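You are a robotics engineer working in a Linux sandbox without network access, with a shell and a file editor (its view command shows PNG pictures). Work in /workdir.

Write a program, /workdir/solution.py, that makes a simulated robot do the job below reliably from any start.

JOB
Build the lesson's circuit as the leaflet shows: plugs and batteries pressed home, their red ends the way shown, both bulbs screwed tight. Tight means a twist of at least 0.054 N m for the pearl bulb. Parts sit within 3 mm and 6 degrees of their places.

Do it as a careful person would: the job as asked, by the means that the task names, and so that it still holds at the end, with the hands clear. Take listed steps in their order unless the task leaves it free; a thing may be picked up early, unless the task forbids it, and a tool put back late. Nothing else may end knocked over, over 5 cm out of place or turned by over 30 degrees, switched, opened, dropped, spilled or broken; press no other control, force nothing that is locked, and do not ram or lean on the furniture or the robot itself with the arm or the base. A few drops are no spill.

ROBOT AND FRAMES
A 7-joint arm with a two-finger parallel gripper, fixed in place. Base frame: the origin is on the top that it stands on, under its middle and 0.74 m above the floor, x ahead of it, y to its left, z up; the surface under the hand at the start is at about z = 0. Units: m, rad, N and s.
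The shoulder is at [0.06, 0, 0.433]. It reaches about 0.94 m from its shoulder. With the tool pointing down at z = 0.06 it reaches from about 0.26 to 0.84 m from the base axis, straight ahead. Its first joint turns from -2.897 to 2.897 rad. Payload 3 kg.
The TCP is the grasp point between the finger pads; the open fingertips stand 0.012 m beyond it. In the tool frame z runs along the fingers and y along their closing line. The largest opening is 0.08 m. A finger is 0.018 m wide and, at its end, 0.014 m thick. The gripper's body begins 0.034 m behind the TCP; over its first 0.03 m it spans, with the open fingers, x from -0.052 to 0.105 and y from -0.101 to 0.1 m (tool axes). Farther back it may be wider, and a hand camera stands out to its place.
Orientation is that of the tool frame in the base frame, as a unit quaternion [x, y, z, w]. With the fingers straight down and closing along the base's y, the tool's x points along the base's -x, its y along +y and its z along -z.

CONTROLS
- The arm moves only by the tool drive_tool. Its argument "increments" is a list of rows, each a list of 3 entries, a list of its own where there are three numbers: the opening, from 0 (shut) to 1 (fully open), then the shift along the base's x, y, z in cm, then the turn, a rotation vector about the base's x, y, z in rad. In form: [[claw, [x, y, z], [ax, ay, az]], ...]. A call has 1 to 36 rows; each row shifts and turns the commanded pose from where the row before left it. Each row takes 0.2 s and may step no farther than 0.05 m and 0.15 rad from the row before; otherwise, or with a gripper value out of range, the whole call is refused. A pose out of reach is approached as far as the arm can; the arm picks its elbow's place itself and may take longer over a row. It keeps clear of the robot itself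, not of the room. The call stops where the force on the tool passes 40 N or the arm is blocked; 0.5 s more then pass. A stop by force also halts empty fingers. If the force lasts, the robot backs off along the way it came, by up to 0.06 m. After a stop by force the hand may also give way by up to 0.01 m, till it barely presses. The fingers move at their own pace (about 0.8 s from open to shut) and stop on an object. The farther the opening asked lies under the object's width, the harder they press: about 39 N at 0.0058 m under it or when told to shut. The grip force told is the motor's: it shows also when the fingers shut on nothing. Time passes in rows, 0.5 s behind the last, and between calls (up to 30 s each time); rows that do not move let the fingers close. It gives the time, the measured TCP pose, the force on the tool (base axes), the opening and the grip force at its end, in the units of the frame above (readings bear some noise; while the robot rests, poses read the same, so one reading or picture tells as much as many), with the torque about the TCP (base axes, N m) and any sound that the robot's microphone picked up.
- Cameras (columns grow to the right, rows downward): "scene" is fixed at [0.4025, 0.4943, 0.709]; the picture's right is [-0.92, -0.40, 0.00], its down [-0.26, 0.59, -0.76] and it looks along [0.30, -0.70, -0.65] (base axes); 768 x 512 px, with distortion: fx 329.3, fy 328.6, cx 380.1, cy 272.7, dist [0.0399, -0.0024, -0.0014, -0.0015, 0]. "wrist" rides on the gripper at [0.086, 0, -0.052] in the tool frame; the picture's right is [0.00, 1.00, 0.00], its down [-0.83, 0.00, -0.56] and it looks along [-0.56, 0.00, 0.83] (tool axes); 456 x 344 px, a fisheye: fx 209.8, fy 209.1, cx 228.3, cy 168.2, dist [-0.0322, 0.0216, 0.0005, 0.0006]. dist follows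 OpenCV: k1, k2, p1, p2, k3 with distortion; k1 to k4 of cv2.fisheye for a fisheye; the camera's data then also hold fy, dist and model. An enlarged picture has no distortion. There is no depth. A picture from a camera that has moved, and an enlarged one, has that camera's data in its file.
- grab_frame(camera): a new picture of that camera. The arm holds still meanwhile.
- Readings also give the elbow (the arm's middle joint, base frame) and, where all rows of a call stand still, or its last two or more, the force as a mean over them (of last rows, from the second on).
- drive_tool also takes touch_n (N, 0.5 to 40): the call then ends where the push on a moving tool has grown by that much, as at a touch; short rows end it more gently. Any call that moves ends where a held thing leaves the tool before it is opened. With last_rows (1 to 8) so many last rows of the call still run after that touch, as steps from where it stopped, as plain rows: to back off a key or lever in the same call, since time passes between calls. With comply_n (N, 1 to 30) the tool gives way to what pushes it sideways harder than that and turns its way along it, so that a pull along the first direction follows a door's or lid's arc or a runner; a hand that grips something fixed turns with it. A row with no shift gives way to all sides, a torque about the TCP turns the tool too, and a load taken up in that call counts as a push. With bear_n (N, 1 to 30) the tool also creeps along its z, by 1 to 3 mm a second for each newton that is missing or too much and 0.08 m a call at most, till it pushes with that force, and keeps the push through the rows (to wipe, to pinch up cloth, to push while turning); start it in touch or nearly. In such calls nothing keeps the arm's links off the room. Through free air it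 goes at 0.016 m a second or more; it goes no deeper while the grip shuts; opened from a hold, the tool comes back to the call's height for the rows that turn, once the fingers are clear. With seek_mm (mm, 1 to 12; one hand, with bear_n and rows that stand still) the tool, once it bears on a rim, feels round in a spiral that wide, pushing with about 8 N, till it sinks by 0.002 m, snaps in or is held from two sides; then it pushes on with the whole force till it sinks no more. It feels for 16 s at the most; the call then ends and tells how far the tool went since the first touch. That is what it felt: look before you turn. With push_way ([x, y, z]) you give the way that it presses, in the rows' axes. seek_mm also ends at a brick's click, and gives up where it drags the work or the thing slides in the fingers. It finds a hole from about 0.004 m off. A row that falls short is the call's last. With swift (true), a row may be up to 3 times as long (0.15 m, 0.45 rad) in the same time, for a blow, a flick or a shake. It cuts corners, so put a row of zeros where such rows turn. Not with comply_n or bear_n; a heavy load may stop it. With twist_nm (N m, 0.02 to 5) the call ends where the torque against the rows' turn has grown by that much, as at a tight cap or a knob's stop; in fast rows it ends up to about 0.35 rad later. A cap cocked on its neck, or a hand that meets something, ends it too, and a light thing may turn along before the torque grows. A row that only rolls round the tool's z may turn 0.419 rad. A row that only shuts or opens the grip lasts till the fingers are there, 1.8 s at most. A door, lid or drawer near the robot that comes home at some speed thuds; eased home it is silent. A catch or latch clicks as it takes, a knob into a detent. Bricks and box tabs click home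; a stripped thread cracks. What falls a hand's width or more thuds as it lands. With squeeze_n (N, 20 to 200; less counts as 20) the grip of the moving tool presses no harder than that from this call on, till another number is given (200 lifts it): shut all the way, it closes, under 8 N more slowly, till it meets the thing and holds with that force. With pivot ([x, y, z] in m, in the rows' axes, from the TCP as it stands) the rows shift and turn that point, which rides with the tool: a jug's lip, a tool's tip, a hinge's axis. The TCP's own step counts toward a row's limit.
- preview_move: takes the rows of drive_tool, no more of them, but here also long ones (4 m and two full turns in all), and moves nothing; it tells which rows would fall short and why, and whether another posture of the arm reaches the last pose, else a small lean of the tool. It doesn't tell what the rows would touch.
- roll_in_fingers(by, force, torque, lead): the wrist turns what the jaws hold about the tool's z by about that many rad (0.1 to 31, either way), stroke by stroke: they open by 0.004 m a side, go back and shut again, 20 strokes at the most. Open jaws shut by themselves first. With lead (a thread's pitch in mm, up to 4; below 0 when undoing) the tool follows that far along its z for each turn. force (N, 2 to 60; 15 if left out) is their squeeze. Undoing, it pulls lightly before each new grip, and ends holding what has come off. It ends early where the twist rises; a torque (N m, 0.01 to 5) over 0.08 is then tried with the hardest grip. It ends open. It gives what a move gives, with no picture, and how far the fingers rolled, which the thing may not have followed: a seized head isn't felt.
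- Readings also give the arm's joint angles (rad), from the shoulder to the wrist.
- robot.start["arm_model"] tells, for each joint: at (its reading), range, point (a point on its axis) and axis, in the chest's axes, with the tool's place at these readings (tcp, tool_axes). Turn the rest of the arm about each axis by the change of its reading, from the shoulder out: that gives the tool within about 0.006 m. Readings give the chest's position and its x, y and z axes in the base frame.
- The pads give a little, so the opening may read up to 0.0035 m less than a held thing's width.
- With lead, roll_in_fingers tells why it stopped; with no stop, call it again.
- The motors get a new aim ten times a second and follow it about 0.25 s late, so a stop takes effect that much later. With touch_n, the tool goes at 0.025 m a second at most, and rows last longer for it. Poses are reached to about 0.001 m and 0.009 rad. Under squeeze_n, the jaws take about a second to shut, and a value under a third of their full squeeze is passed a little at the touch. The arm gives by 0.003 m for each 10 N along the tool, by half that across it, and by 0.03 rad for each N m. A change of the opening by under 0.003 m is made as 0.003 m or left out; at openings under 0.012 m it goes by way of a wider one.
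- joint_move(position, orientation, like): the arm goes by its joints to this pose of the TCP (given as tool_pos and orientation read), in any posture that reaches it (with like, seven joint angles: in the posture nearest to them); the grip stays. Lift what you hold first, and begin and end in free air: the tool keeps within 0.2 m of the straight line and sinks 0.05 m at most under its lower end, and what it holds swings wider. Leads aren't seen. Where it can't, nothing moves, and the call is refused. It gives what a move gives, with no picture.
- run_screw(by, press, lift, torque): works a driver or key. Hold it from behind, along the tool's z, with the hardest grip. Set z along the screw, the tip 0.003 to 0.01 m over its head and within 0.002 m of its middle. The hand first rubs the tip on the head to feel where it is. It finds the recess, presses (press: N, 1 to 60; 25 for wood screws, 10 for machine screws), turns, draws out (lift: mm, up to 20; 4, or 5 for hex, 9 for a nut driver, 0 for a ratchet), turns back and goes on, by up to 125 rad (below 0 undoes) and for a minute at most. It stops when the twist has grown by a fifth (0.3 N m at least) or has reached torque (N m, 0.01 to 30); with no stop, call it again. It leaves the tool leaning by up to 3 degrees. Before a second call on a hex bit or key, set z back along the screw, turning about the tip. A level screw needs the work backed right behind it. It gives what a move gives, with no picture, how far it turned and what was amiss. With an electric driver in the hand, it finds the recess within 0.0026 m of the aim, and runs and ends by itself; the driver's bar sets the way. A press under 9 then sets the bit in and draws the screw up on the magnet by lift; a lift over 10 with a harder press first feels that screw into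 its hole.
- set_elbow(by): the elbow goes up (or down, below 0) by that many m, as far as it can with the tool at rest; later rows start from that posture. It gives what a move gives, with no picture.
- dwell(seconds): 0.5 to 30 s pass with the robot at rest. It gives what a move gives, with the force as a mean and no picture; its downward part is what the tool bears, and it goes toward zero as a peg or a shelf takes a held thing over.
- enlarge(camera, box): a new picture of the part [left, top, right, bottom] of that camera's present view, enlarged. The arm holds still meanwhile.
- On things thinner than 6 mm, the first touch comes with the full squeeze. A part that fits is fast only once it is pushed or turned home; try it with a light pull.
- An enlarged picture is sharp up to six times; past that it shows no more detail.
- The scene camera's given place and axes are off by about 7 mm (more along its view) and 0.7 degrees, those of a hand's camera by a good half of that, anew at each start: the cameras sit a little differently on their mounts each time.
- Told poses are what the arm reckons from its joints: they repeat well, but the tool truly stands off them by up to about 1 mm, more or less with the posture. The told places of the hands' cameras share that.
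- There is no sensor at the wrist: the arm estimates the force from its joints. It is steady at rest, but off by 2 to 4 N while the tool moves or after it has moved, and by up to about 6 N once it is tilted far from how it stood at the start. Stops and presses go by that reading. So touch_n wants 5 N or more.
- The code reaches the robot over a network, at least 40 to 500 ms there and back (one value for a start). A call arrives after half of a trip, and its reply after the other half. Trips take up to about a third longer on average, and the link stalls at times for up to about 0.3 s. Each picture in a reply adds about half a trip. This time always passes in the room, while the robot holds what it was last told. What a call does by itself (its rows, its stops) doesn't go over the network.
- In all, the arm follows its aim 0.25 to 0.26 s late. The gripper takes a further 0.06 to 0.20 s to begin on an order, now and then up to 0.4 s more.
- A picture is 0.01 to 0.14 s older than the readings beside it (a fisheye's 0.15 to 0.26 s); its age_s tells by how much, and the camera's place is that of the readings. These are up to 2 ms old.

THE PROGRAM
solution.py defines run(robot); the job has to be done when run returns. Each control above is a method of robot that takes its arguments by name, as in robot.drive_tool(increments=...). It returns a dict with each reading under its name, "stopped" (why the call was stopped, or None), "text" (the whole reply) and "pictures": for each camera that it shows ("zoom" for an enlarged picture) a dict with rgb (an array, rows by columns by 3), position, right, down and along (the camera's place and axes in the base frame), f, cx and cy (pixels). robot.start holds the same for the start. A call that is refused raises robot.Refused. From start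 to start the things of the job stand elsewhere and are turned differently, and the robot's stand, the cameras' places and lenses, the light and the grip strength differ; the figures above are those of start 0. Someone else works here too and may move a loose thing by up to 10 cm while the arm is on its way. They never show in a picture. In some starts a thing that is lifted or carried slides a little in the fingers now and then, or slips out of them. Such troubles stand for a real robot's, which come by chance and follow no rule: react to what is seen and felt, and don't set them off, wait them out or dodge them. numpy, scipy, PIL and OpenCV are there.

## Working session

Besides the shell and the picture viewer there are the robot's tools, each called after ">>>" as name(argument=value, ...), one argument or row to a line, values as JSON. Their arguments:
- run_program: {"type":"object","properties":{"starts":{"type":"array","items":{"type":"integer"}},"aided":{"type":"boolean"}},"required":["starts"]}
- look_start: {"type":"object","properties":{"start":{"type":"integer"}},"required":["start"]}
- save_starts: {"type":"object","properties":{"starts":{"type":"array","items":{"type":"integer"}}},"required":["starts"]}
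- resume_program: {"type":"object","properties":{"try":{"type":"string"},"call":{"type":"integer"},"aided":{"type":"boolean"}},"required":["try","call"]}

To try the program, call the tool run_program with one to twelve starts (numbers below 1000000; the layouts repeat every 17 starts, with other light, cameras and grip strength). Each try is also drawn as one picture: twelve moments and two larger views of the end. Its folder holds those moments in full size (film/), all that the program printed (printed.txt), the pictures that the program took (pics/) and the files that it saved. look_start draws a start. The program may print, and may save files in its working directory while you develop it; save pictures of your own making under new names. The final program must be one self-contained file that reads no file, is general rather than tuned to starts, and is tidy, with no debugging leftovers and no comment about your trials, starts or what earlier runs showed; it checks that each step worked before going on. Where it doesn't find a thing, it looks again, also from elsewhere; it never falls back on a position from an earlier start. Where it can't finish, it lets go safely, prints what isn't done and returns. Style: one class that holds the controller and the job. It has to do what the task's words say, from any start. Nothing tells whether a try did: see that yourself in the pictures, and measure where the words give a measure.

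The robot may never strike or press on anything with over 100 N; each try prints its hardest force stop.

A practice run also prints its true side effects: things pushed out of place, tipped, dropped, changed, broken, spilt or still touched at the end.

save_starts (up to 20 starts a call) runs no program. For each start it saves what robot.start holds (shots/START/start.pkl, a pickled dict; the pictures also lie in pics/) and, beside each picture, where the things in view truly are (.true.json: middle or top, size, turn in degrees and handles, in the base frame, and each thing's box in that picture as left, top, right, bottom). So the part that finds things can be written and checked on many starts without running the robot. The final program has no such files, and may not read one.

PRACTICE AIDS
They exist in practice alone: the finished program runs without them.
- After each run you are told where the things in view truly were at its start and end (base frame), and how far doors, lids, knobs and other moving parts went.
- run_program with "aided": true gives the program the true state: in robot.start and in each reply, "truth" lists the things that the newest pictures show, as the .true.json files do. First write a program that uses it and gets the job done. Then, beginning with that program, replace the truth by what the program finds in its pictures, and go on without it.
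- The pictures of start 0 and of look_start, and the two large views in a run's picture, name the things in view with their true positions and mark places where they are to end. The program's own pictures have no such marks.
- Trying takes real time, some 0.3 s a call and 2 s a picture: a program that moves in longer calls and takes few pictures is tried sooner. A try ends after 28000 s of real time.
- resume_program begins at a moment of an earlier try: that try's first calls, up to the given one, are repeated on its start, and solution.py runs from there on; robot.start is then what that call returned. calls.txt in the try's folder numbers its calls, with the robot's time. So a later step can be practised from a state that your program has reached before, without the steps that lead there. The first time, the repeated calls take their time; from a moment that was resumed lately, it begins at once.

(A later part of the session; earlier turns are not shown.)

```bash
cd /workdir && cat src/f_planning.py src/g_handling.py src/h_job.py stage/trace.py
```

```text
    # ------------------------------------------------------------ planning grips

    def spots(self, part, place):
        """Where the part may be set down: at its place, in a rack's free holes, or lying on a free patch."""
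        kind, spots = part.kind, []

        def add(role, board, T, rim, cost, tips=()):
            alike = [T @ turned for turned in kind.alike]
            poses = alike + [moved(each @ spun(X, tip * DEG), 3 * MM * Z) for each in alike for tip in tips]
            spots.append(SimpleNamespace(role=role, board=board, poses=np.array(poses), resting=len(alike), rest=T, rim=rim,
                                         cost=cost, final=role in ('home', 'entry') or (role == 'rack' and not place)))

        if place and kind is not BULB:
            add('home', self.panel, self.panel.pose @ place.pose, kind.rim, 0.0)
        if place and kind.entry:
            add('entry', self.panel, moved(self.panel.pose @ place.pose, kind.entry * Z), kind.rim - kind.entry, 2.0)
        others = np.array([other.pose[:2, 3] for other in self.parts if other is not self.held] + [(9, 9)])
        for rack in self.boards[1:]:
            holes = rack.kind.bulb_holes if kind is BULB else [] if kind is BATTERY else rack.kind.sockets
            for (x, y), yaw in itertools.product(holes, (0, np.pi)[:1 + (len(kind.alike) == 1)]):
                T = rack.pose @ flat(x * MM, y * MM, RACK_TOP + 10 * MM, yaw)
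                if np.linalg.norm(others - T[:2, 3], axis=1).min() > 0.036:
                    add('rack', rack, T, kind.rim, 1.0)
        axis, angle, height = kind.rests[0]
        lying = Rotation.align_vectors([turn(Y, angle * DEG) @ Z], [axis])[0].as_matrix()
        plug_sides = (0, np.pi) if len(kind.alike) == 1 else (0,)
        for point, yaw, side in itertools.product(self.free_patches(), np.arange(8) * np.pi / 4, plug_sides):
            T = pose(point + (height + 1) * MM * Z, turn(Z, yaw) @ lying) @ spun(X, side)
            add('patch', None, T, 0.0, 2.0, (-20, 20) if len(kind.alike) < 3 else ())
        return spots

    def free_patches(self):
        """A few points on the table or a rack with much room round them."""
        x, y = np.meshgrid(np.arange(-0.45, 0.46, 0.015), np.arange(-0.21, 0.13, 0.015))
        points = apply(self.panel.pose, np.column_stack([x.ravel(), y.ravel(), 0 * x.ravel()]))
        rim = 0.035 * np.array([X, -X, Y, -Y])
        heights = ground(points[:, None] + rim, self.boards)
        points[:, 2] = heights[:, 0]
        frames, halves = self.room()
        gaps = point_gaps(points + 0.012 * Z, frames, halves)
        gaps[frames[:, 2, 3] + halves[:, 2] < points[:, 2:] + MM] = 1
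        scores = np.minimum(gaps.min(1), 0.08) - 0.2 * np.abs(np.hypot(*points[:, :2].T) - 0.5) + points[:, 2]
        scores[(np.ptp(heights, axis=1) > 0) | (points[:, 2] > RACK_TOP) | (gaps.min(1) < 0.035)] = -np.inf
        patches = []
        while len(patches) < 4 and np.isfinite(scores.max()):
            patches.append(points[scores.argmax()])
            scores[np.linalg.norm(points - patches[-1], axis=1) < 0.12] = -np.inf
        return patches

    def tightness(self, tools, opening, room, leniency=0.0):
        """A cost for each tool pose that grows as the hand comes close to something; infinite where it would touch."""
        near = point_gaps(tools[:, :3, 3].mean(0), *room) < 0.22
        gaps = box_gaps(tools, fingers(opening) + HAND_BODY, (room[0][near], room[1][near]), 0.015)
        tips, rest = gaps[:, :2].min(1) + leniency - 0.5 * MM, gaps[:, 2:].min(1) + leniency - 2 * MM
        least = np.minimum(tips, rest)
        costs = 2 * np.exp(-tips / (1.5 * MM)) + 3 * np.exp(-rest / (3 * MM)) + 4 * (least < 0)
        return np.where(least > -MM, costs, np.inf)

    def way_up(self, tool, width, room, load=(), may_slide=False):
        """A clear way between a tool pose and free air: its cost, the shifts down and up, and the posture at its top.

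        A load that lies under an edge is slid out from there first.
        """
        def clear(shifts, boxes, needed):
            return box_gaps([moved(tool, shift) for shift in shifts], boxes, room).min() > needed

        def postures_along(shifts):
            path = [lowest]
            for shift in shifts:
                joints = nearest_posture(moved(tool, shift), path[-1])
                if joints is None or np.abs(joints - path[-1]).max() > 0.45:
                    return None
                path.append(joints)
            return np.array(path) if arm_gaps(np.array(path), room).min() > ARM_GAP else None

        lowest, cost = self.best_posture(tool, room, ARM_GAP)
        hand, outward = HAND_BODY + fingers(width + 2 * PLAY), unit((tool[:3, 3] - SHOULDER) * [1, 1, 0])
        rise = max(HOVER - tool[2, 3] - LIFT, 0.01)
        slides = [0 * Z] + [reach * turn(Z, k * np.pi / 6) @ X for reach in (0.02, 0.035) for k in range(12) if may_slide]
        for slant in () if lowest is None else (Z, Z + 0.7 * outward, Z - 0.4 * outward, Z + 1.5 * outward):
            shifts = np.array([LIFT * Z / 2] + [LIFT * Z + rise * slant * share for share in (0, 0.3, 0.65, 1)])
            path = postures_along(shifts) if clear(shifts[1:], hand, 2 * MM) else None
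            for slide in () if path is None else slides:
                level = [3 * MM * Z + slide * share for share in (0.3, 0.65, 1)]
                if load and not clear(shifts[1:] + slide, load, 2 * MM):
                    continue
                if slide.any() and not (clear([*level, *shifts + slide], hand, MM) and clear([level[-1], shifts[0] + slide], load, 0)):
                    continue
                cost += max(strain(path).max() - strain(lowest), 0) + np.linalg.norm(slant - Z) + 2 * slide.any()
                up = [level[0] * Z, level[-1]] if slide.any() else []
                return SimpleNamespace(cost=cost, joints=path[-1], down=shifts[[-1, 1]], up=[*up, *shifts[[1, -1]] + slide])
        return SimpleNamespace(cost=np.inf)

    def cheapest_chain(self, part, spots, families):
        """The best chain of grips from the first spot to a final one: its cost and its links, or None.

        Every grip at every spot starts with a hopeful cost. Those on the best chain are then checked, first for the hand
        and then for the arm, until the best chain holds only checked ones.
        """
        room = self.room(part)
        tools = np.concatenate([family.tools for family in families])
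        widths = np.concatenate([np.full(len(family.tools), family.width) for family in families])
        for spot in spots:
            tilt = np.arccos(np.clip(-spot.poses[:, 2, :3] @ tools[:, :3, 2].T, -1, 1)) / DEG
            limit = 20 if spot.role == 'home' else 62
            spot.costs = np.where(tilt < limit, 2 * (tilt / limit) ** 2, np.inf) + USUAL_STRAIN
            spot.costs += np.concatenate([family.costs for family in families]) / 2
            spot.screened, spot.ways = False, {}
            for T in part.failures:
                same = np.abs(spot.poses[:, None] @ tools - T) * [1, 1, 1, 20]
                spot.costs += 3 * (same.max((2, 3)) < 0.25)
        if spots[0].role == 'hand':
            spots[0].costs = np.where(np.arange(len(tools)) == 0, 0, np.inf)[None]
            spots[0].screened, spots[0].ways = True, {(0, 0): None}
        final = np.array([spot.final for spot in spots])
        put = np.array([spot.costs.min(0) + spot.cost for spot in spots])
        take = np.array([spot.costs[:spot.resting].min(0) for spot in spots])
        while True:
            rest = np.where(final, 0, np.inf)
            for _ in range(4):
                onward = (put + rest[:, None]).min(0)
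                rest = np.where(final, 0, (take + onward).min(1))
            if not np.isfinite(rest[0]):
                return None
            chain, here = [], 0
            while not final[here]:
                grip = np.argmin(take[here] + onward)
                there = np.argmin(put[:, grip] + rest)
                chain += [(here, spots[here].costs[:spots[here].resting, grip].argmin(), grip),
                          (there, spots[there].costs[:, grip].argmin(), grip)]
                here = there
            doubtful = [(spots[n].screened, n, k, grip) for n, k, grip in chain if (k, grip) not in spots[n].ways]
            if not doubtful:
                return rest[0], [SimpleNamespace(spot=spots[n], pose=spots[n].poses[k], tool=spots[n].poses[k] @ tools[grip],
                                                 width=widths[grip], way=spots[n].ways[k, grip]) for n, k, grip in chain]
            screened, n, k, grip = min(doubtful, key=lambda entry: entry[0])
            spot = spots[n]
            if screened:
                load = placed(inverse(tools[grip]), part.kind.boxes)
                spot.ways[k, grip] = self.way_up(spot.poses[k] @ tools[grip], widths[grip], room, load, spot.role == 'start')
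                spot.costs[k, grip] += max(spot.ways[k, grip].cost - USUAL_STRAIN, 0)
            else:
                for width in set(widths):
                    rows, columns = np.nonzero(np.isfinite(spot.costs) & (widths == width))
                    if len(rows):
                        spot.costs[rows, columns] += self.tightness(spot.poses[rows] @ tools[columns], width + 2 * PLAY, room)
                spot.screened = True
            put[n], take[n] = spot.costs.min(0) + spot.cost, spot.costs[:spot.resting].min(0)

    def start_spot(self, part, role):
        poses = np.array([part.pose @ turned for turned in part.kind.alike])
        return SimpleNamespace(role=role, poses=poses, resting=len(poses), cost=np.inf, final=False)

    def plan(self, part, place):
        """How to take the part, from where it lies or from the fingers, to its place; with no place, into a rack."""
        if part is self.held:
            grip = SimpleNamespace(width=self.gap, tools=inverse(self.in_hand)[None], costs=np.zeros(1))
            return self.cheapest_chain(part, [self.start_spot(part, 'hand')] + self.spots(part, place), [grip] + part.kind.grips)
        return self.cheapest_chain(part, [self.start_spot(part, 'start')] + self.spots(part, place), part.kind.grips)

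    def plan_touch(self, part, family, poses):
        """The best way to bring the hand onto a part that stays where it is."""
        room = self.room(part)
        tools = part.pose @ np.array([turned @ tool for turned in poses for tool in family.tools])
        costs = self.tightness(tools, family.width + 2 * PLAY, room) + 20 * (1 + tools[:, 2, 2])
        ways = [(self.way_up(tools[k], family.width, room), k)
                for k in np.nonzero(np.isfinite(costs))[0]]
        way, k = min(ways, key=lambda option: option[0].cost + costs[option[1]], default=(None, None))
        if way is None or not np.isfinite(way.cost):
            raise Setback(f'the hand cannot get at the {part.kind.name}')
        return SimpleNamespace(tool=tools[k], width=family.width, way=way)

    # ------------------------------------------------------------ handling parts

    def check_grip(self):
        if self.held and self.gap < 5 * MM:
            part, self.held = self.held, None
            self.lose(part, self.tool[:3, 3], 'slipped out of the fingers')

    def lower(self, height):
        """Down to the height unless the hand meets something first; how far above it the hand then is."""
        self.shift((height - self.tool[2, 3]) * Z, step=0.004, touch_n=7)
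        return self.tool[2, 3] - height

    def reach(self, part, link):
        """Brings the open fingers down round a part."""
        self.withdraw()
        self.set_opening(FULL_OPENING)
        self.travel(link.way.joints)
        own = inverse(part.pose) @ link.tool
        self.confirm(part)
        tool = part.pose @ own
        self.claw = (link.width + 2 * PLAY) / FULL_OPENING
        self.way_out = [moved(tool, shift) for shift in link.way.down[::-1]]
        self.settle([moved(tool, shift) for shift in (*link.way.down, 0.018 * Z)])
        return tool

    def pick(self, part, link):
        part.failures.append(link.tool)
        tool = self.reach(part, link)
        if self.lower(tool[2, 3]) > 2 * MM:
            raise Setback(f'the fingers met something on their way to the {part.kind.name}')
        self.set_opening(0, squeeze_n=part.kind.squeeze)
        if not min(link.width - 4 * MM, 0.014) < self.gap < link.width + 3 * MM:
            self.set_opening(link.width + 2 * PLAY)
            self.withdraw()
            self.lose(part, part.pose[:3, 3], 'was not caught')
        self.held, self.in_hand, part.place = part, inverse(self.tool) @ part.pose, None
        self.in_hand[1, 3] = (inverse(tool) @ part.pose)[1, 3]
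        self.way_out = [moved(tool, shift) for shift in link.way.up]
        self.withdraw()
        self.check_grip()
        self.sight_held()

    def release(self, place=None):
        """Lets go of the part where it is now and takes the hand up."""
        part = self.held
        part.pose, part.place, self.held = self.tool @ self.in_hand, place, None
        self.set_opening(self.gap + 2 * PLAY)
        self.withdraw()

    def put(self, link, place):
        """Carries the held part to the planned spot and sets it down there."""
        part, spot = self.held, link.spot
        self.travel(link.way.joints)
        self.way_out = [moved(link.tool, shift) for shift in link.way.up]
        self.settle([moved(link.tool, shift) for shift in link.way.down])
        self.check_grip()
        if spot.board is None:
            self.lower(link.tool[2, 3] - 2 * MM)
            self.release()
            self.forget(part)
            self.last_seen = part.pose[:3, 3]
            self.inspect(self.last_seen)
            return
        own = inverse(spot.board.pose) @ link.pose
        tool = self.insert(spot, own)
        if spot.role == 'home':
            part.done = self.push_home(tool[2, 3])
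        self.release(place if spot.role != 'rack' else None)
        part.failures = []
        height = part.kind.home + (0 if part.done else part.kind.entry or 0)
        part.pose = spot.board.pose @ own
        if spot.role != 'rack':
            part.pose[2, 3] = height

    def insert(self, spot, own):
        """Lines the held part up with its holes by sight and lowers it into them; the tool's pose for the spot."""
        part = self.held
        for attempt in range(4):
            self.sight_held()
            target = self.sight_board(spot.board, (spot.board.pose @ own)[:3, 3]) @ own
            tool = target @ inverse(self.in_hand)
            if not np.isfinite(self.tightness(tool[None], self.gap + 2 * PLAY, self.room(), 1.5 * MM)[0]):
                raise Setback(f'the {part.kind.name} has shifted in the fingers')
            self.way_out[0] = moved(tool, LIFT * Z)
            self.settle([moved(tool, (spot.rim + 4 * MM) * Z)])
            depth = min(spot.rim, 8 * MM if spot.role == 'home' else spot.rim)
            for miss in (0, *(1.3 * MM * np.exp(1j * (attempt + 2 * np.pi * np.arange(5) / 5)) if attempt else ())):
                if miss:
                    self.drive([moved(tool, (miss.real, miss.imag, spot.rim + 2 * MM))])
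                if self.lower(tool[2, 3] + spot.rim - depth) < max(depth - 4 * MM, 1.5 * MM):
                    return tool
                self.check_grip()
                self.shift(2 * MM * Z)
            self.drive([self.way_out[0]])
        part.failures.append(tool)
        raise Setback(f'the {part.kind.name} does not go into its holes')

    def push_home(self, height):
        """Pushes down a little harder each time till the part snaps in, then takes the load off; whether it snapped."""
        self.heard = ''
        for beyond in (2, 4, 6, 8, 10):
            self.shift((height - beyond * MM - self.aim[2, 3]) * Z, step=0.002)
            if 'snap' in self.heard:
                break
        self.shift((self.tool[2, 3] + 0.5 * MM - self.aim[2, 3]) * Z)
        return 'snap' in self.heard

    def press(self, part):
        """Presses a plug that stands in its sockets home, with a fingertip on either end of its top."""
        tool = self.reach(part, self.plan_touch(part, ON_TOP, [np.eye(4)]))
        seated = self.panel.pose @ part.place.pose
        height = tool[2, 3] - part.pose[2, 3] + seated[2, 3]
        part.done = self.push_home(height) or self.tool[2, 3] < height + MM
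        self.withdraw()
        if not part.done:
            self.lose(part, part.pose[:3, 3], 'did not snap in')
        part.pose[2, 3] = seated[2, 3]

    def screw(self, part):
        """Turns a bulb that stands in its socket till the twist stops it at once."""
        tool = self.reach(part, self.plan_touch(part, SCREWING, part.kind.alike[:18:2]))
        if self.lower(tool[2, 3]) > 2 * MM:
            raise Setback('the fingers met something on their way to the bulb')
        for _ in range(8):
            reply = self.call('roll_in_fingers', by=20, force=20, torque=TIGHT, lead=1.8)
            part.done = 'twist' in str(reply['stopped']) and abs(reply['fingers rolled']) < 0.3
            if part.done:
                break
        self.aim, self.claw = self.tool, self.gap / FULL_OPENING
        self.way_out = [pose(T[:3, 3], self.tool[:3, :3]) for T in self.way_out]
        self.withdraw()
        if not part.done:
            self.lose(part, part.pose[:3, 3], 'did not get tight')
        part.pose[2, 3] = part.kind.home

    # ------------------------------------------------------------ the job

    def occupant(self, place):
        return next((part for part in self.parts if part.place is place), None)

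    def is_done(self, place):
        part = self.occupant(place)
        return bool(part and part.done)

    def loose(self, kind):
        return [part for part in self.parts if part.kind is kind and not part.place]

    def carry(self, part, chain, place):
        """Does the first move of a chain of grips; what follows the pick is planned anew for how the part is held."""
        self.pick(part, chain[0])
        self.put_down(place)

    def put_down(self, place):
        plan = self.plan(self.held, place) or self.plan(self.held, None)
        if not plan:
            raise Setback(f'there is nowhere to put the {self.held.kind.name}')
        self.put(plan[1][1], place)

    def advance(self, places):
        """Does the next thing toward filling the places of one step: the leftmost that can be done."""
        if self.held:
            return self.put_down(next((place for place in places if place.kind is self.held.kind), None))
        for place in places:
            part = self.occupant(place)
            if part:
                return self.screw(part) if part.kind is BULB else self.press(part)
        self.search()
        for place in places:
            plans = [(plan, part) for part in self.loose(place.kind) for plan in [self.plan(part, place)] if plan]
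            if plans:
                (_, chain), part = min(plans, key=lambda option: option[0][0])
                return self.carry(part, chain, place)
        self.make_way([part for place in places for part in self.loose(place.kind)])

    def make_way(self, stuck):
        """Takes a neighbour of a part that cannot be gripped to a rack; failing that, has a fresh look at the part."""
        for part in stuck:
            def distance(other):
                return np.linalg.norm(other.pose[:3, 3] - part.pose[:3, 3])
            for other in sorted(self.parts, key=distance):
                plan = other is not part and not other.place and distance(other) < 0.12 and self.plan(other, None)
                if plan:
                    return self.carry(other, plan[1], None)
        if stuck:
            self.clutter = []
            self.lose(stuck[0], stuck[0].pose[:3, 3], 'cannot be gripped')
        raise Setback('a part was not found')

    def build(self):
        self.survey()
        for step in range(len(LESSON)):
            for _ in range(40):
                places = [place for place in self.places if place.step == step and not self.is_done(place)]
                if not places:
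                    break
                try:
                    self.advance(places)
                except Setback as setback:
                    print(f'Trying again: {setback}.')
        self.withdraw()
        for place in self.places:
            if not self.is_done(place):
                print(f'Not done: the {place.kind.name}.')


def run(robot):
    CircuitBuilder(robot).build()


# ======== practice tracing
import pickle, time, traceback
np.set_printoptions(precision=1, suppress=True, linewidth=200)
LOG = []
STOP_AFTER = None
_fit = fit
LAST = {}


def fit(model, T, views, *a, **k):
    found = _fit(model, T, views, *a, **k)
    LAST.update(model=model, start=T, found=found)
    return found


def tl(T):
    return '%s%d' % ('^' if T[2, 0] > 0 else 'v', np.degrees(np.arccos(min(1, -T[2, 2]))))


class Traced(CircuitBuilder):
    calls = 0
    clock = 0

    def say(self, *a):
        print('[%d %.0fs]' % (self.calls, self.clock), *a)

    def call(self, control, **arguments):
        self.calls += 1
        try:
            reply = super().call(control, **arguments)
        except Setback as e:
            self.say('   refused', e)
            raise
        self.clock = reply.get('clock', self.clock)
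        self.last = reply
        if control == 'enlarge':
            pic = dict(reply['pictures']['zoom'])
            pic['rgb'] = cv2.imencode('.jpg', pic['rgb'], [cv2.IMWRITE_JPEG_QUALITY, 97])[1]
            import sys
            LOG.append(dict(n=self.calls, pic=pic, tool=self.tool, gap=self.gap, gain=self.gain, fix=self.fix, by=sys._getframe(2).f_code.co_name,
                            held=self.held and self.held.kind.name, in_hand=self.in_hand, truth=reply.get('truth'),
                            boards=[b.pose for b in self.boards], leaflet=self.leaflet, parts=[(p.kind.name, p.pose.copy()) for p in self.parts if p is not self.held]))
        elif control == 'roll_in_fingers' or reply.get('stopped') or reply.get('heard') or 'short' in reply.get('text', ''):
            self.say('     ', control, 'z %.1f' % (self.tool[2, 3] * 1000), 'F', np.array(reply['force']), 'gap %.1f' % (self.gap * 1000), str(reply.get('stopped'))[:60], reply.get('heard') or '', reply.get('fingers rolled', ''))
        return reply

    def result(self, name):
        T = LAST['found'][0]
        LOG[-1]['fit'] = T
        self.say('  ', name, 'agree %.2f n %d' % (agreement(LAST['found']), len(LAST['found'][1])), 'moved', difference(T, LAST['start']) * 1000)

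    def inspect(self, point):
        before = list(self.parts)
        super().inspect(point)
        new = [p for p in self.parts if all(p is not q for q in before)]
        self.say('inspect', apply(inverse(self.panel.pose), point)[:2] * 1000, [(p.kind.name, (p.pose[:3, 3] * 1000).round(1).tolist(), p.pose[2, :3].round(2).tolist()) for p in new])

    def confirm(self, part):
        try:
            super().confirm(part)
        finally:
            self.result('confirm')

    def sight_held(self):
        before = self.in_hand
        super().sight_held()
        LOG[-1]['fit'] = self.tool @ self.in_hand
        self.say('   held agree %.2f' % agreement(LAST['found']), 'gap %.1f' % (self.gap * 1000), 'change', difference(self.in_hand, before) * 1000)

    def sight_board(self, board, point):
        T = super().sight_board(board, point)
        self.result('board')
        return T

    def pick(self, part, link):
        self.say('PICK', part.kind.name, 'w%.0f' % (link.width * 1000), tl(link.tool), 'at', link.tool[:3, 3] * 1000, 'arm %.1f' % link.way.cost, 'slide' if len(link.way.up) > 2 else '')
        super().pick(part, link)

    def put(self, link, place):
        self.say('PUT', link.spot.role, tl(link.tool), 'at', link.tool[:3, 3] * 1000, 'arm %.1f' % link.way.cost)
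        super().put(link, place)

    def lower(self, height):
        left = super().lower(height)
        self.say('   lower left %.1f' % (left * 1000), 'F', np.array(self.last['force']))
        return left

    def push_home(self, height):
        ok = super().push_home(height)
        self.say('   push', ok, 'above home %.1f' % ((self.tool[2, 3] - height) * 1000))
        return ok

    def press(self, part):
        self.say('PRESS', part.kind.name)
        super().press(part)

    def screw(self, part):
        self.say('SCREW')
        super().screw(part)


def run(robot):
    b = Traced(robot)
    try:
        b.build()
    except Exception:
        print(traceback.format_exc()[-1200:])
    pickle.dump(LOG, open('log.pkl', 'wb'))
    print('END calls', b.calls, 'pics', len(LOG), 'clock %.0f' % b.clock, 'cpu %.0f' % time.process_time(), 'done', sum(b.is_done(p) for p in b.places))
```

>>> run_program(
  starts=[0,1],
  aided=true,
)

```text
start 0: the program ran to its end; ended at 4510 s after 2580 calls; force stops 0; side effects: none; picture: runs/016_start0/film.png
truly, at the start (base frame, m): circuit panel middle [0.369, -0.079, 0.021], turned -136.0 degrees; push switch plug middle [0.561, 0.066, 0.029], turned -135.0 degrees; fuse plug middle [0.581, 0.177, 0.025], turned -135.0 degrees; link plug middle [0.472, 0.156, 0.025], turned -135.0 degrees; white lamp plug middle [0.216, -0.279, 0.03], turned -135.0 degrees; yellow lamp plug middle [0.127, -0.189, 0.03], turned -135.0 degrees; resistor plug middle [0.674, 0.21, 0.011], turned -176.0 degrees; diode plug middle [0.516, 0.112, 0.03], turned -135.0 degrees; link plug middle [0.608, 0.283, 0.011], turned -141.0 degrees; resistor plug middle [0.752, 0.145, 0.011], turned -66.0 degrees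; buzzer plug middle [0.171, -0.233, 0.028], turned -135.0 degrees; link plug middle [0.671, 0.087, 0.025], turned -135.0 degrees; pearl bulb middle [0.006, -0.298, 0.007], turned -22.0 degrees; pearl bulb middle [0.067, -0.368, 0.007], turned -140.0 degrees; battery middle [0.151, -0.344, 0.029], turned -135.0 degrees; battery middle [0.228, -0.356, 0.029], turned -135.0 degrees
truly, at the end (base frame, m): circuit panel middle [0.369, -0.08, 0.021], turned -136.0 degrees; push switch plug middle [0.508, -0.068, 0.033], turned -136.0 degrees; fuse plug middle [0.351, -0.217, 0.029], turned -136.0 degrees; link plug middle [0.285, -0.119, 0.029], turned 44.0 degrees; white lamp plug middle [0.389, -0.1, 0.034], turned 44.0 degrees; yellow lamp plug middle [0.326, -0.161, 0.034], turned -136.0 degrees; resistor plug middle [0.413, 0.002, 0.029], turned 44.0 degrees; diode plug middle [0.349, -0.059, 0.034], turned -136.0 degrees; link plug middle [0.246, -0.077, 0.029], turned -136.0 degrees; resistor plug middle [0.373, 0.044, 0.029], turned 44.0 degrees; buzzer plug middle [0.309, -0.017, 0.033], turned -136.0 degrees; link plug middle [0.453, -0.04, 0.029], turned 44.0 degrees; pearl bulb middle [0.389, -0.1, 0.062], turned 136.0 degrees; pearl bulb middle [0.067, -0.368, 0.007], turned -140.0 degrees; battery middle [0.405, -0.166, 0.038], turned -136.0 degrees; battery middle [0.454, -0.119, 0.037], turned -137.0 degrees
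, 0.19])]
Trying again: the bulb cannot be gripped.
[2407 4222s] inspect [-201.2  148.2] []
[2414 4235s] inspect [-47.2 144.2] []
[2420 4245s] inspect [-29.2 144.2] []
[2426 4255s] inspect [ -7.2 146.2] []
[2434 4268s] inspect [124.8 146.2] []
[2441 4281s] inspect [-65.2 138.2] []
[2447 4293s] inspect [-111.2  136.2] [('bulb', [558.9, -122.8, 8.4], [-0.98, 0.0, 0.19])]
Trying again: the bulb cannot be gripped.
[2456 4310s] inspect [-198.   148.2] []
[2463 4323s] inspect [136.  146.2] []
[2470 4335s] inspect [-38.  144.2] [('bulb', [500.3, -185.5, 8.4], [-0.98, -0.02, 0.19])]
Trying again: the bulb cannot be gripped.
[2479 4352s] inspect [-202.2  149. ] []
[2488 4367s] inspect [-46.2 145. ] []
[2497 4383s] inspect [-28.2 147. ] []
[2503 4393s] inspect [ 71.8 145. ] []
[2510 4406s] inspect [131.8 147. ] []
[2517 4419s] inspect [-10.2 145. ] []
[2526 4435s] inspect [-64.2 139. ] []
[2532 4445s] inspect [  7.8 141. ] [('bulb', [485.1, -206.1, 20.0], [-0.98, -0.11, 0.19])]
[2532 4445s] PICK battery w14 ^0 at [ 226.9 -357.3   37.7] arm 0.1 
[2537 4456s]    confirm agree 0.67 n 71 moved [ 0.2  0.2 -0.   0.8 -0.8  4.3]
[2539 4459s]    lower left 0.6 F [ 1.1 -1.  -0.2]
[2543 4464s]    held agree 0.78 gap 12.6 change [-1.  -0.2  0.2 -0.2 14.4  0.7]
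[2543 4464s] PUT home v1 at [ 452.5 -120.    46.3] arm 0.1
[2549 4471s]    held agree 0.80 gap 12.6 change [-0.5 -0.1  0.5 -0.3 -1.1 -2.8]
[2550 4471s]    board agree 0.67 n 187 moved [ 0.4 -0.1 -0.4 -0.1  0.5  0.5]
[2553 4474s]    lower left 1.0 F [0.4 0.2 2.5]
[2554 4476s]       drive_tool z 46.5 F [-0.6 -2.5  5.1] gap 12.9 None snap 
[2555 4476s]    push True above home -0.2
[2557 4480s] PICK battery w14 ^0 at [ 150.6 -344.6   37.7] arm 0.3 
[2562 4486s]    confirm agree 0.58 n 72 moved [ 0.1  0.1 -0.   1.  -1.   9.9]
[2564 4490s]    lower left -0.2 F [ 1.4 -1.6  0.9]
[2568 4494s]    held agree 0.82 gap 12.6 change [ 0.2 -0.  -0.5  0.  27.3  0.7]
[2568 4494s] PUT home v1 at [ 404.6 -166.5   44.8] arm 0.2
[2573 4501s]    held agree 0.80 gap 12.6 change [ 0.4  0.1  0.3  0.9  0.3 -0.3]
[2574 4501s]    board agree 0.75 n 168 moved [-0.3 -0.1 -0.3  0.4  0.2 -0.9]
[2576 4504s]       drive_tool z 51.9 F [ 2.3  1.4 -0.6] gap 12.6 stopped in row 3: the force on the tool changed by as much a  
[2576 4504s]    lower left 3.2 F [ 2.3  1.4 -0.6]
[2577 4506s]       drive_tool z 45.7 F [-0.6  1.4  8.1] gap 12.6 None snap 
[2578 4506s]    push True above home 1.0
Not done: the bulb.
END calls 2580 pics 699 clock 4510 cpu 1370 done 14

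start 1: the program ran to its end; ended at 3042 s after 1566 calls; force stops 0; side effects: none; picture: runs/016_start1/film.png
truly, at the start (base frame, m): circuit panel middle [0.334, 0.199, 0.021], turned -93.0 degrees; push switch plug middle [0.35, 0.444, 0.029], turned -90.0 degrees; fuse plug middle [0.445, 0.606, 0.011], turned 143.0 degrees; link plug middle [0.202, 0.643, 0.011], turned -74.0 degrees; white lamp plug middle [0.348, -0.049, 0.03], turned -91.0 degrees; yellow lamp plug middle [0.221, -0.048, 0.03], turned -91.0 degrees; resistor plug middle [0.314, 0.635, 0.011], turned 23.0 degrees; diode plug middle [0.286, 0.444, 0.03], turned -90.0 degrees; link plug middle [0.35, 0.536, 0.025], turned -90.0 degrees; resistor plug middle [0.413, 0.444, 0.025], turned -90.0 degrees; buzzer plug middle [0.284, -0.049, 0.028], turned -91.0 degrees; link plug middle [0.413, 0.536, 0.025], turned -90.0 degrees; pearl bulb middle [0.283, -0.234, 0.007], turned -84.0 degrees; pearl bulb middle [0.381, -0.224, 0.007], turned 166.0 degrees; battery middle [0.347, -0.141, 0.029], turned -91.0 degrees; battery middle [0.411, -0.096, 0.029], turned -91.0 degrees
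truly, at the end (base frame, m): circuit panel middle [0.334, 0.199, 0.021], turned -93.0 degrees; push switch plug middle [0.427, 0.303, 0.033], turned -93.0 degrees; fuse plug middle [0.415, 0.087, 0.029], turned 87.0 degrees; link plug middle [0.243, 0.116, 0.029], turned -93.0 degrees; white lamp plug middle [0.363, 0.198, 0.034], turned -93.0 degrees; yellow lamp plug middle [0.358, 0.11, 0.034], turned -93.0 degrees; resistor plug middle [0.252, 0.292, 0.029], turned 87.0 degrees; diode plug middle [0.305, 0.201, 0.034], turned -93.0 degrees; link plug middle [0.368, 0.286, 0.029], turned 87.0 degrees; resistor plug middle [0.31, 0.289, 0.029], turned 87.0 degrees; buzzer plug middle [0.247, 0.204, 0.032], turned -93.0 degrees; link plug middle [0.3, 0.113, 0.029], turned 87.0 degrees; pearl bulb middle [0.358, 0.11, 0.062], turned 93.0 degrees; pearl bulb middle [0.363, 0.198, 0.062], turned -135.0 degrees; battery middle [0.419, 0.161, 0.038], turned -93.0 degrees; battery middle [0.423, 0.228, 0.038], turned -93.0 degrees
[('bulb', [294.1, 545.5, 29.8], [-0.98, 0.06, 0.19])]
[1486 2832s] PICK bulb w17 v34 at [294.9 545.4  39.4] arm 0.1 
[1491 2845s]    confirm agree 0.64 n 72 moved [-0.5 -0.   0.  -0.  -0.  12.1]
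[1493 2849s]    lower left 0.6 F [-1.4 -2.8  1.1]
[1497 2854s]    held agree 0.68 gap 14.7 change [ -1.7   0.5   1.9  37.4 166.8   2.9]
[1497 2854s] PUT entry ^35 at [364.1 102.   77.4] arm 0.3
[1505 2869s]    held agree 0.63 gap 14.7 change [ -1.   -0.5   0.1  50.8  16.4 -28.5]
[1506 2869s]    board agree 0.87 n 207 moved [-0.6  0.5 -0.1  0.2  0.3  1.4]
[1508 2872s]    lower left -0.1 F [ 0.8 -2.5  1.1]
[1510 2875s] SCREW
[1515 2882s]    confirm agree 0.62 n 64 moved [ 0.3 -0.1  0.   0.5 -0.4  5.8]
[1517 2886s]    lower left 0.6 F [ 0.5 -3.6  1.2]
[1518 2961s]       roll_in_fingers z 70.4 F [-3.9 -1.7 -0.9] gap 24.8 the twist at the wrist rose to the torque asked for  15.097
[1519 2973s]       roll_in_fingers z 70.4 F [-1.7 -1.9 -1. ] gap 24.8 the twist at the wrist rose to the torque asked for  0.035
[1520 2975s] PICK battery w14 v10 at [410.6 -95.8  37.5] arm 0.4 
[1524 2980s]    confirm agree 0.50 n 70 moved [-0.1 -0.7 -0.   0.7  0.  -3.5]
[1526 2984s]    lower left 0.8 F [-3.  -1.6  1.6]
[1530 2989s]    held agree 0.74 gap 12.8 change [ 1.4  0.  -0.5 -0.2 22.5  1.2]
[1530 2989s] PUT home v13 at [420.6 228.2  45.9] arm 0.5
[1535 2997s]    held agree 0.72 gap 12.8 change [ 0.5 -0.2 -0.6 -0.9  0.2 -2. ]
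[1536 2997s]    board agree 0.78 n 164 moved [ 0.7 -0.2 -0.4  0.4 -0.1 -1.1]
[1538 3001s]       drive_tool z 52.8 F [-2.3 -1.9  2.1] gap 12.8 stopped in row 3: the force on the tool changed by as much a  
[1538 3001s]    lower left 3.8 F [-2.3 -1.9  2.1]
[1540 3004s]       drive_tool z 45.6 F [-2.2 -3.5 14.9] gap 12.8 None snap 
[1541 3004s]    push True above home -0.1
[1543 3008s] PICK battery w14 ^0 at [ 347.1 -141.6   37.4] arm 0.8 
[1549 3017s]    confirm agree 0.51 n 72 moved [-0.2 -0.4 -0.   1.5 -0.   6.2]
[1551 3021s]    lower left 0.0 F [-2.7 -3.6  0.8]
[1555 3026s]    held agree 0.78 gap 12.8 change [ 0.2 -0.2 -0.6  0.3 33.1 -0. ]
[1555 3026s] PUT home v4 at [418.5 159.8  45. ] arm 0.3
[1559 3032s]    held agree 0.75 gap 12.8 change [ 0.4  0.2 -0.  -1.   3.1 -2.5]
[1560 3032s]    board agree 0.75 n 153 moved [-0.   0.4 -0.4  0.6 -0.  -1. ]
[1562 3036s]    lower left 1.5 F [-1.8  0.   2.2]
[1563 3037s]       drive_tool z 45.9 F [-3.2 -1.5 10.2] gap 12.8 None snap 
[1564 3038s]    push True above home 1.3
END calls 1566 pics 364 clock 3042 cpu 736 done 15
```

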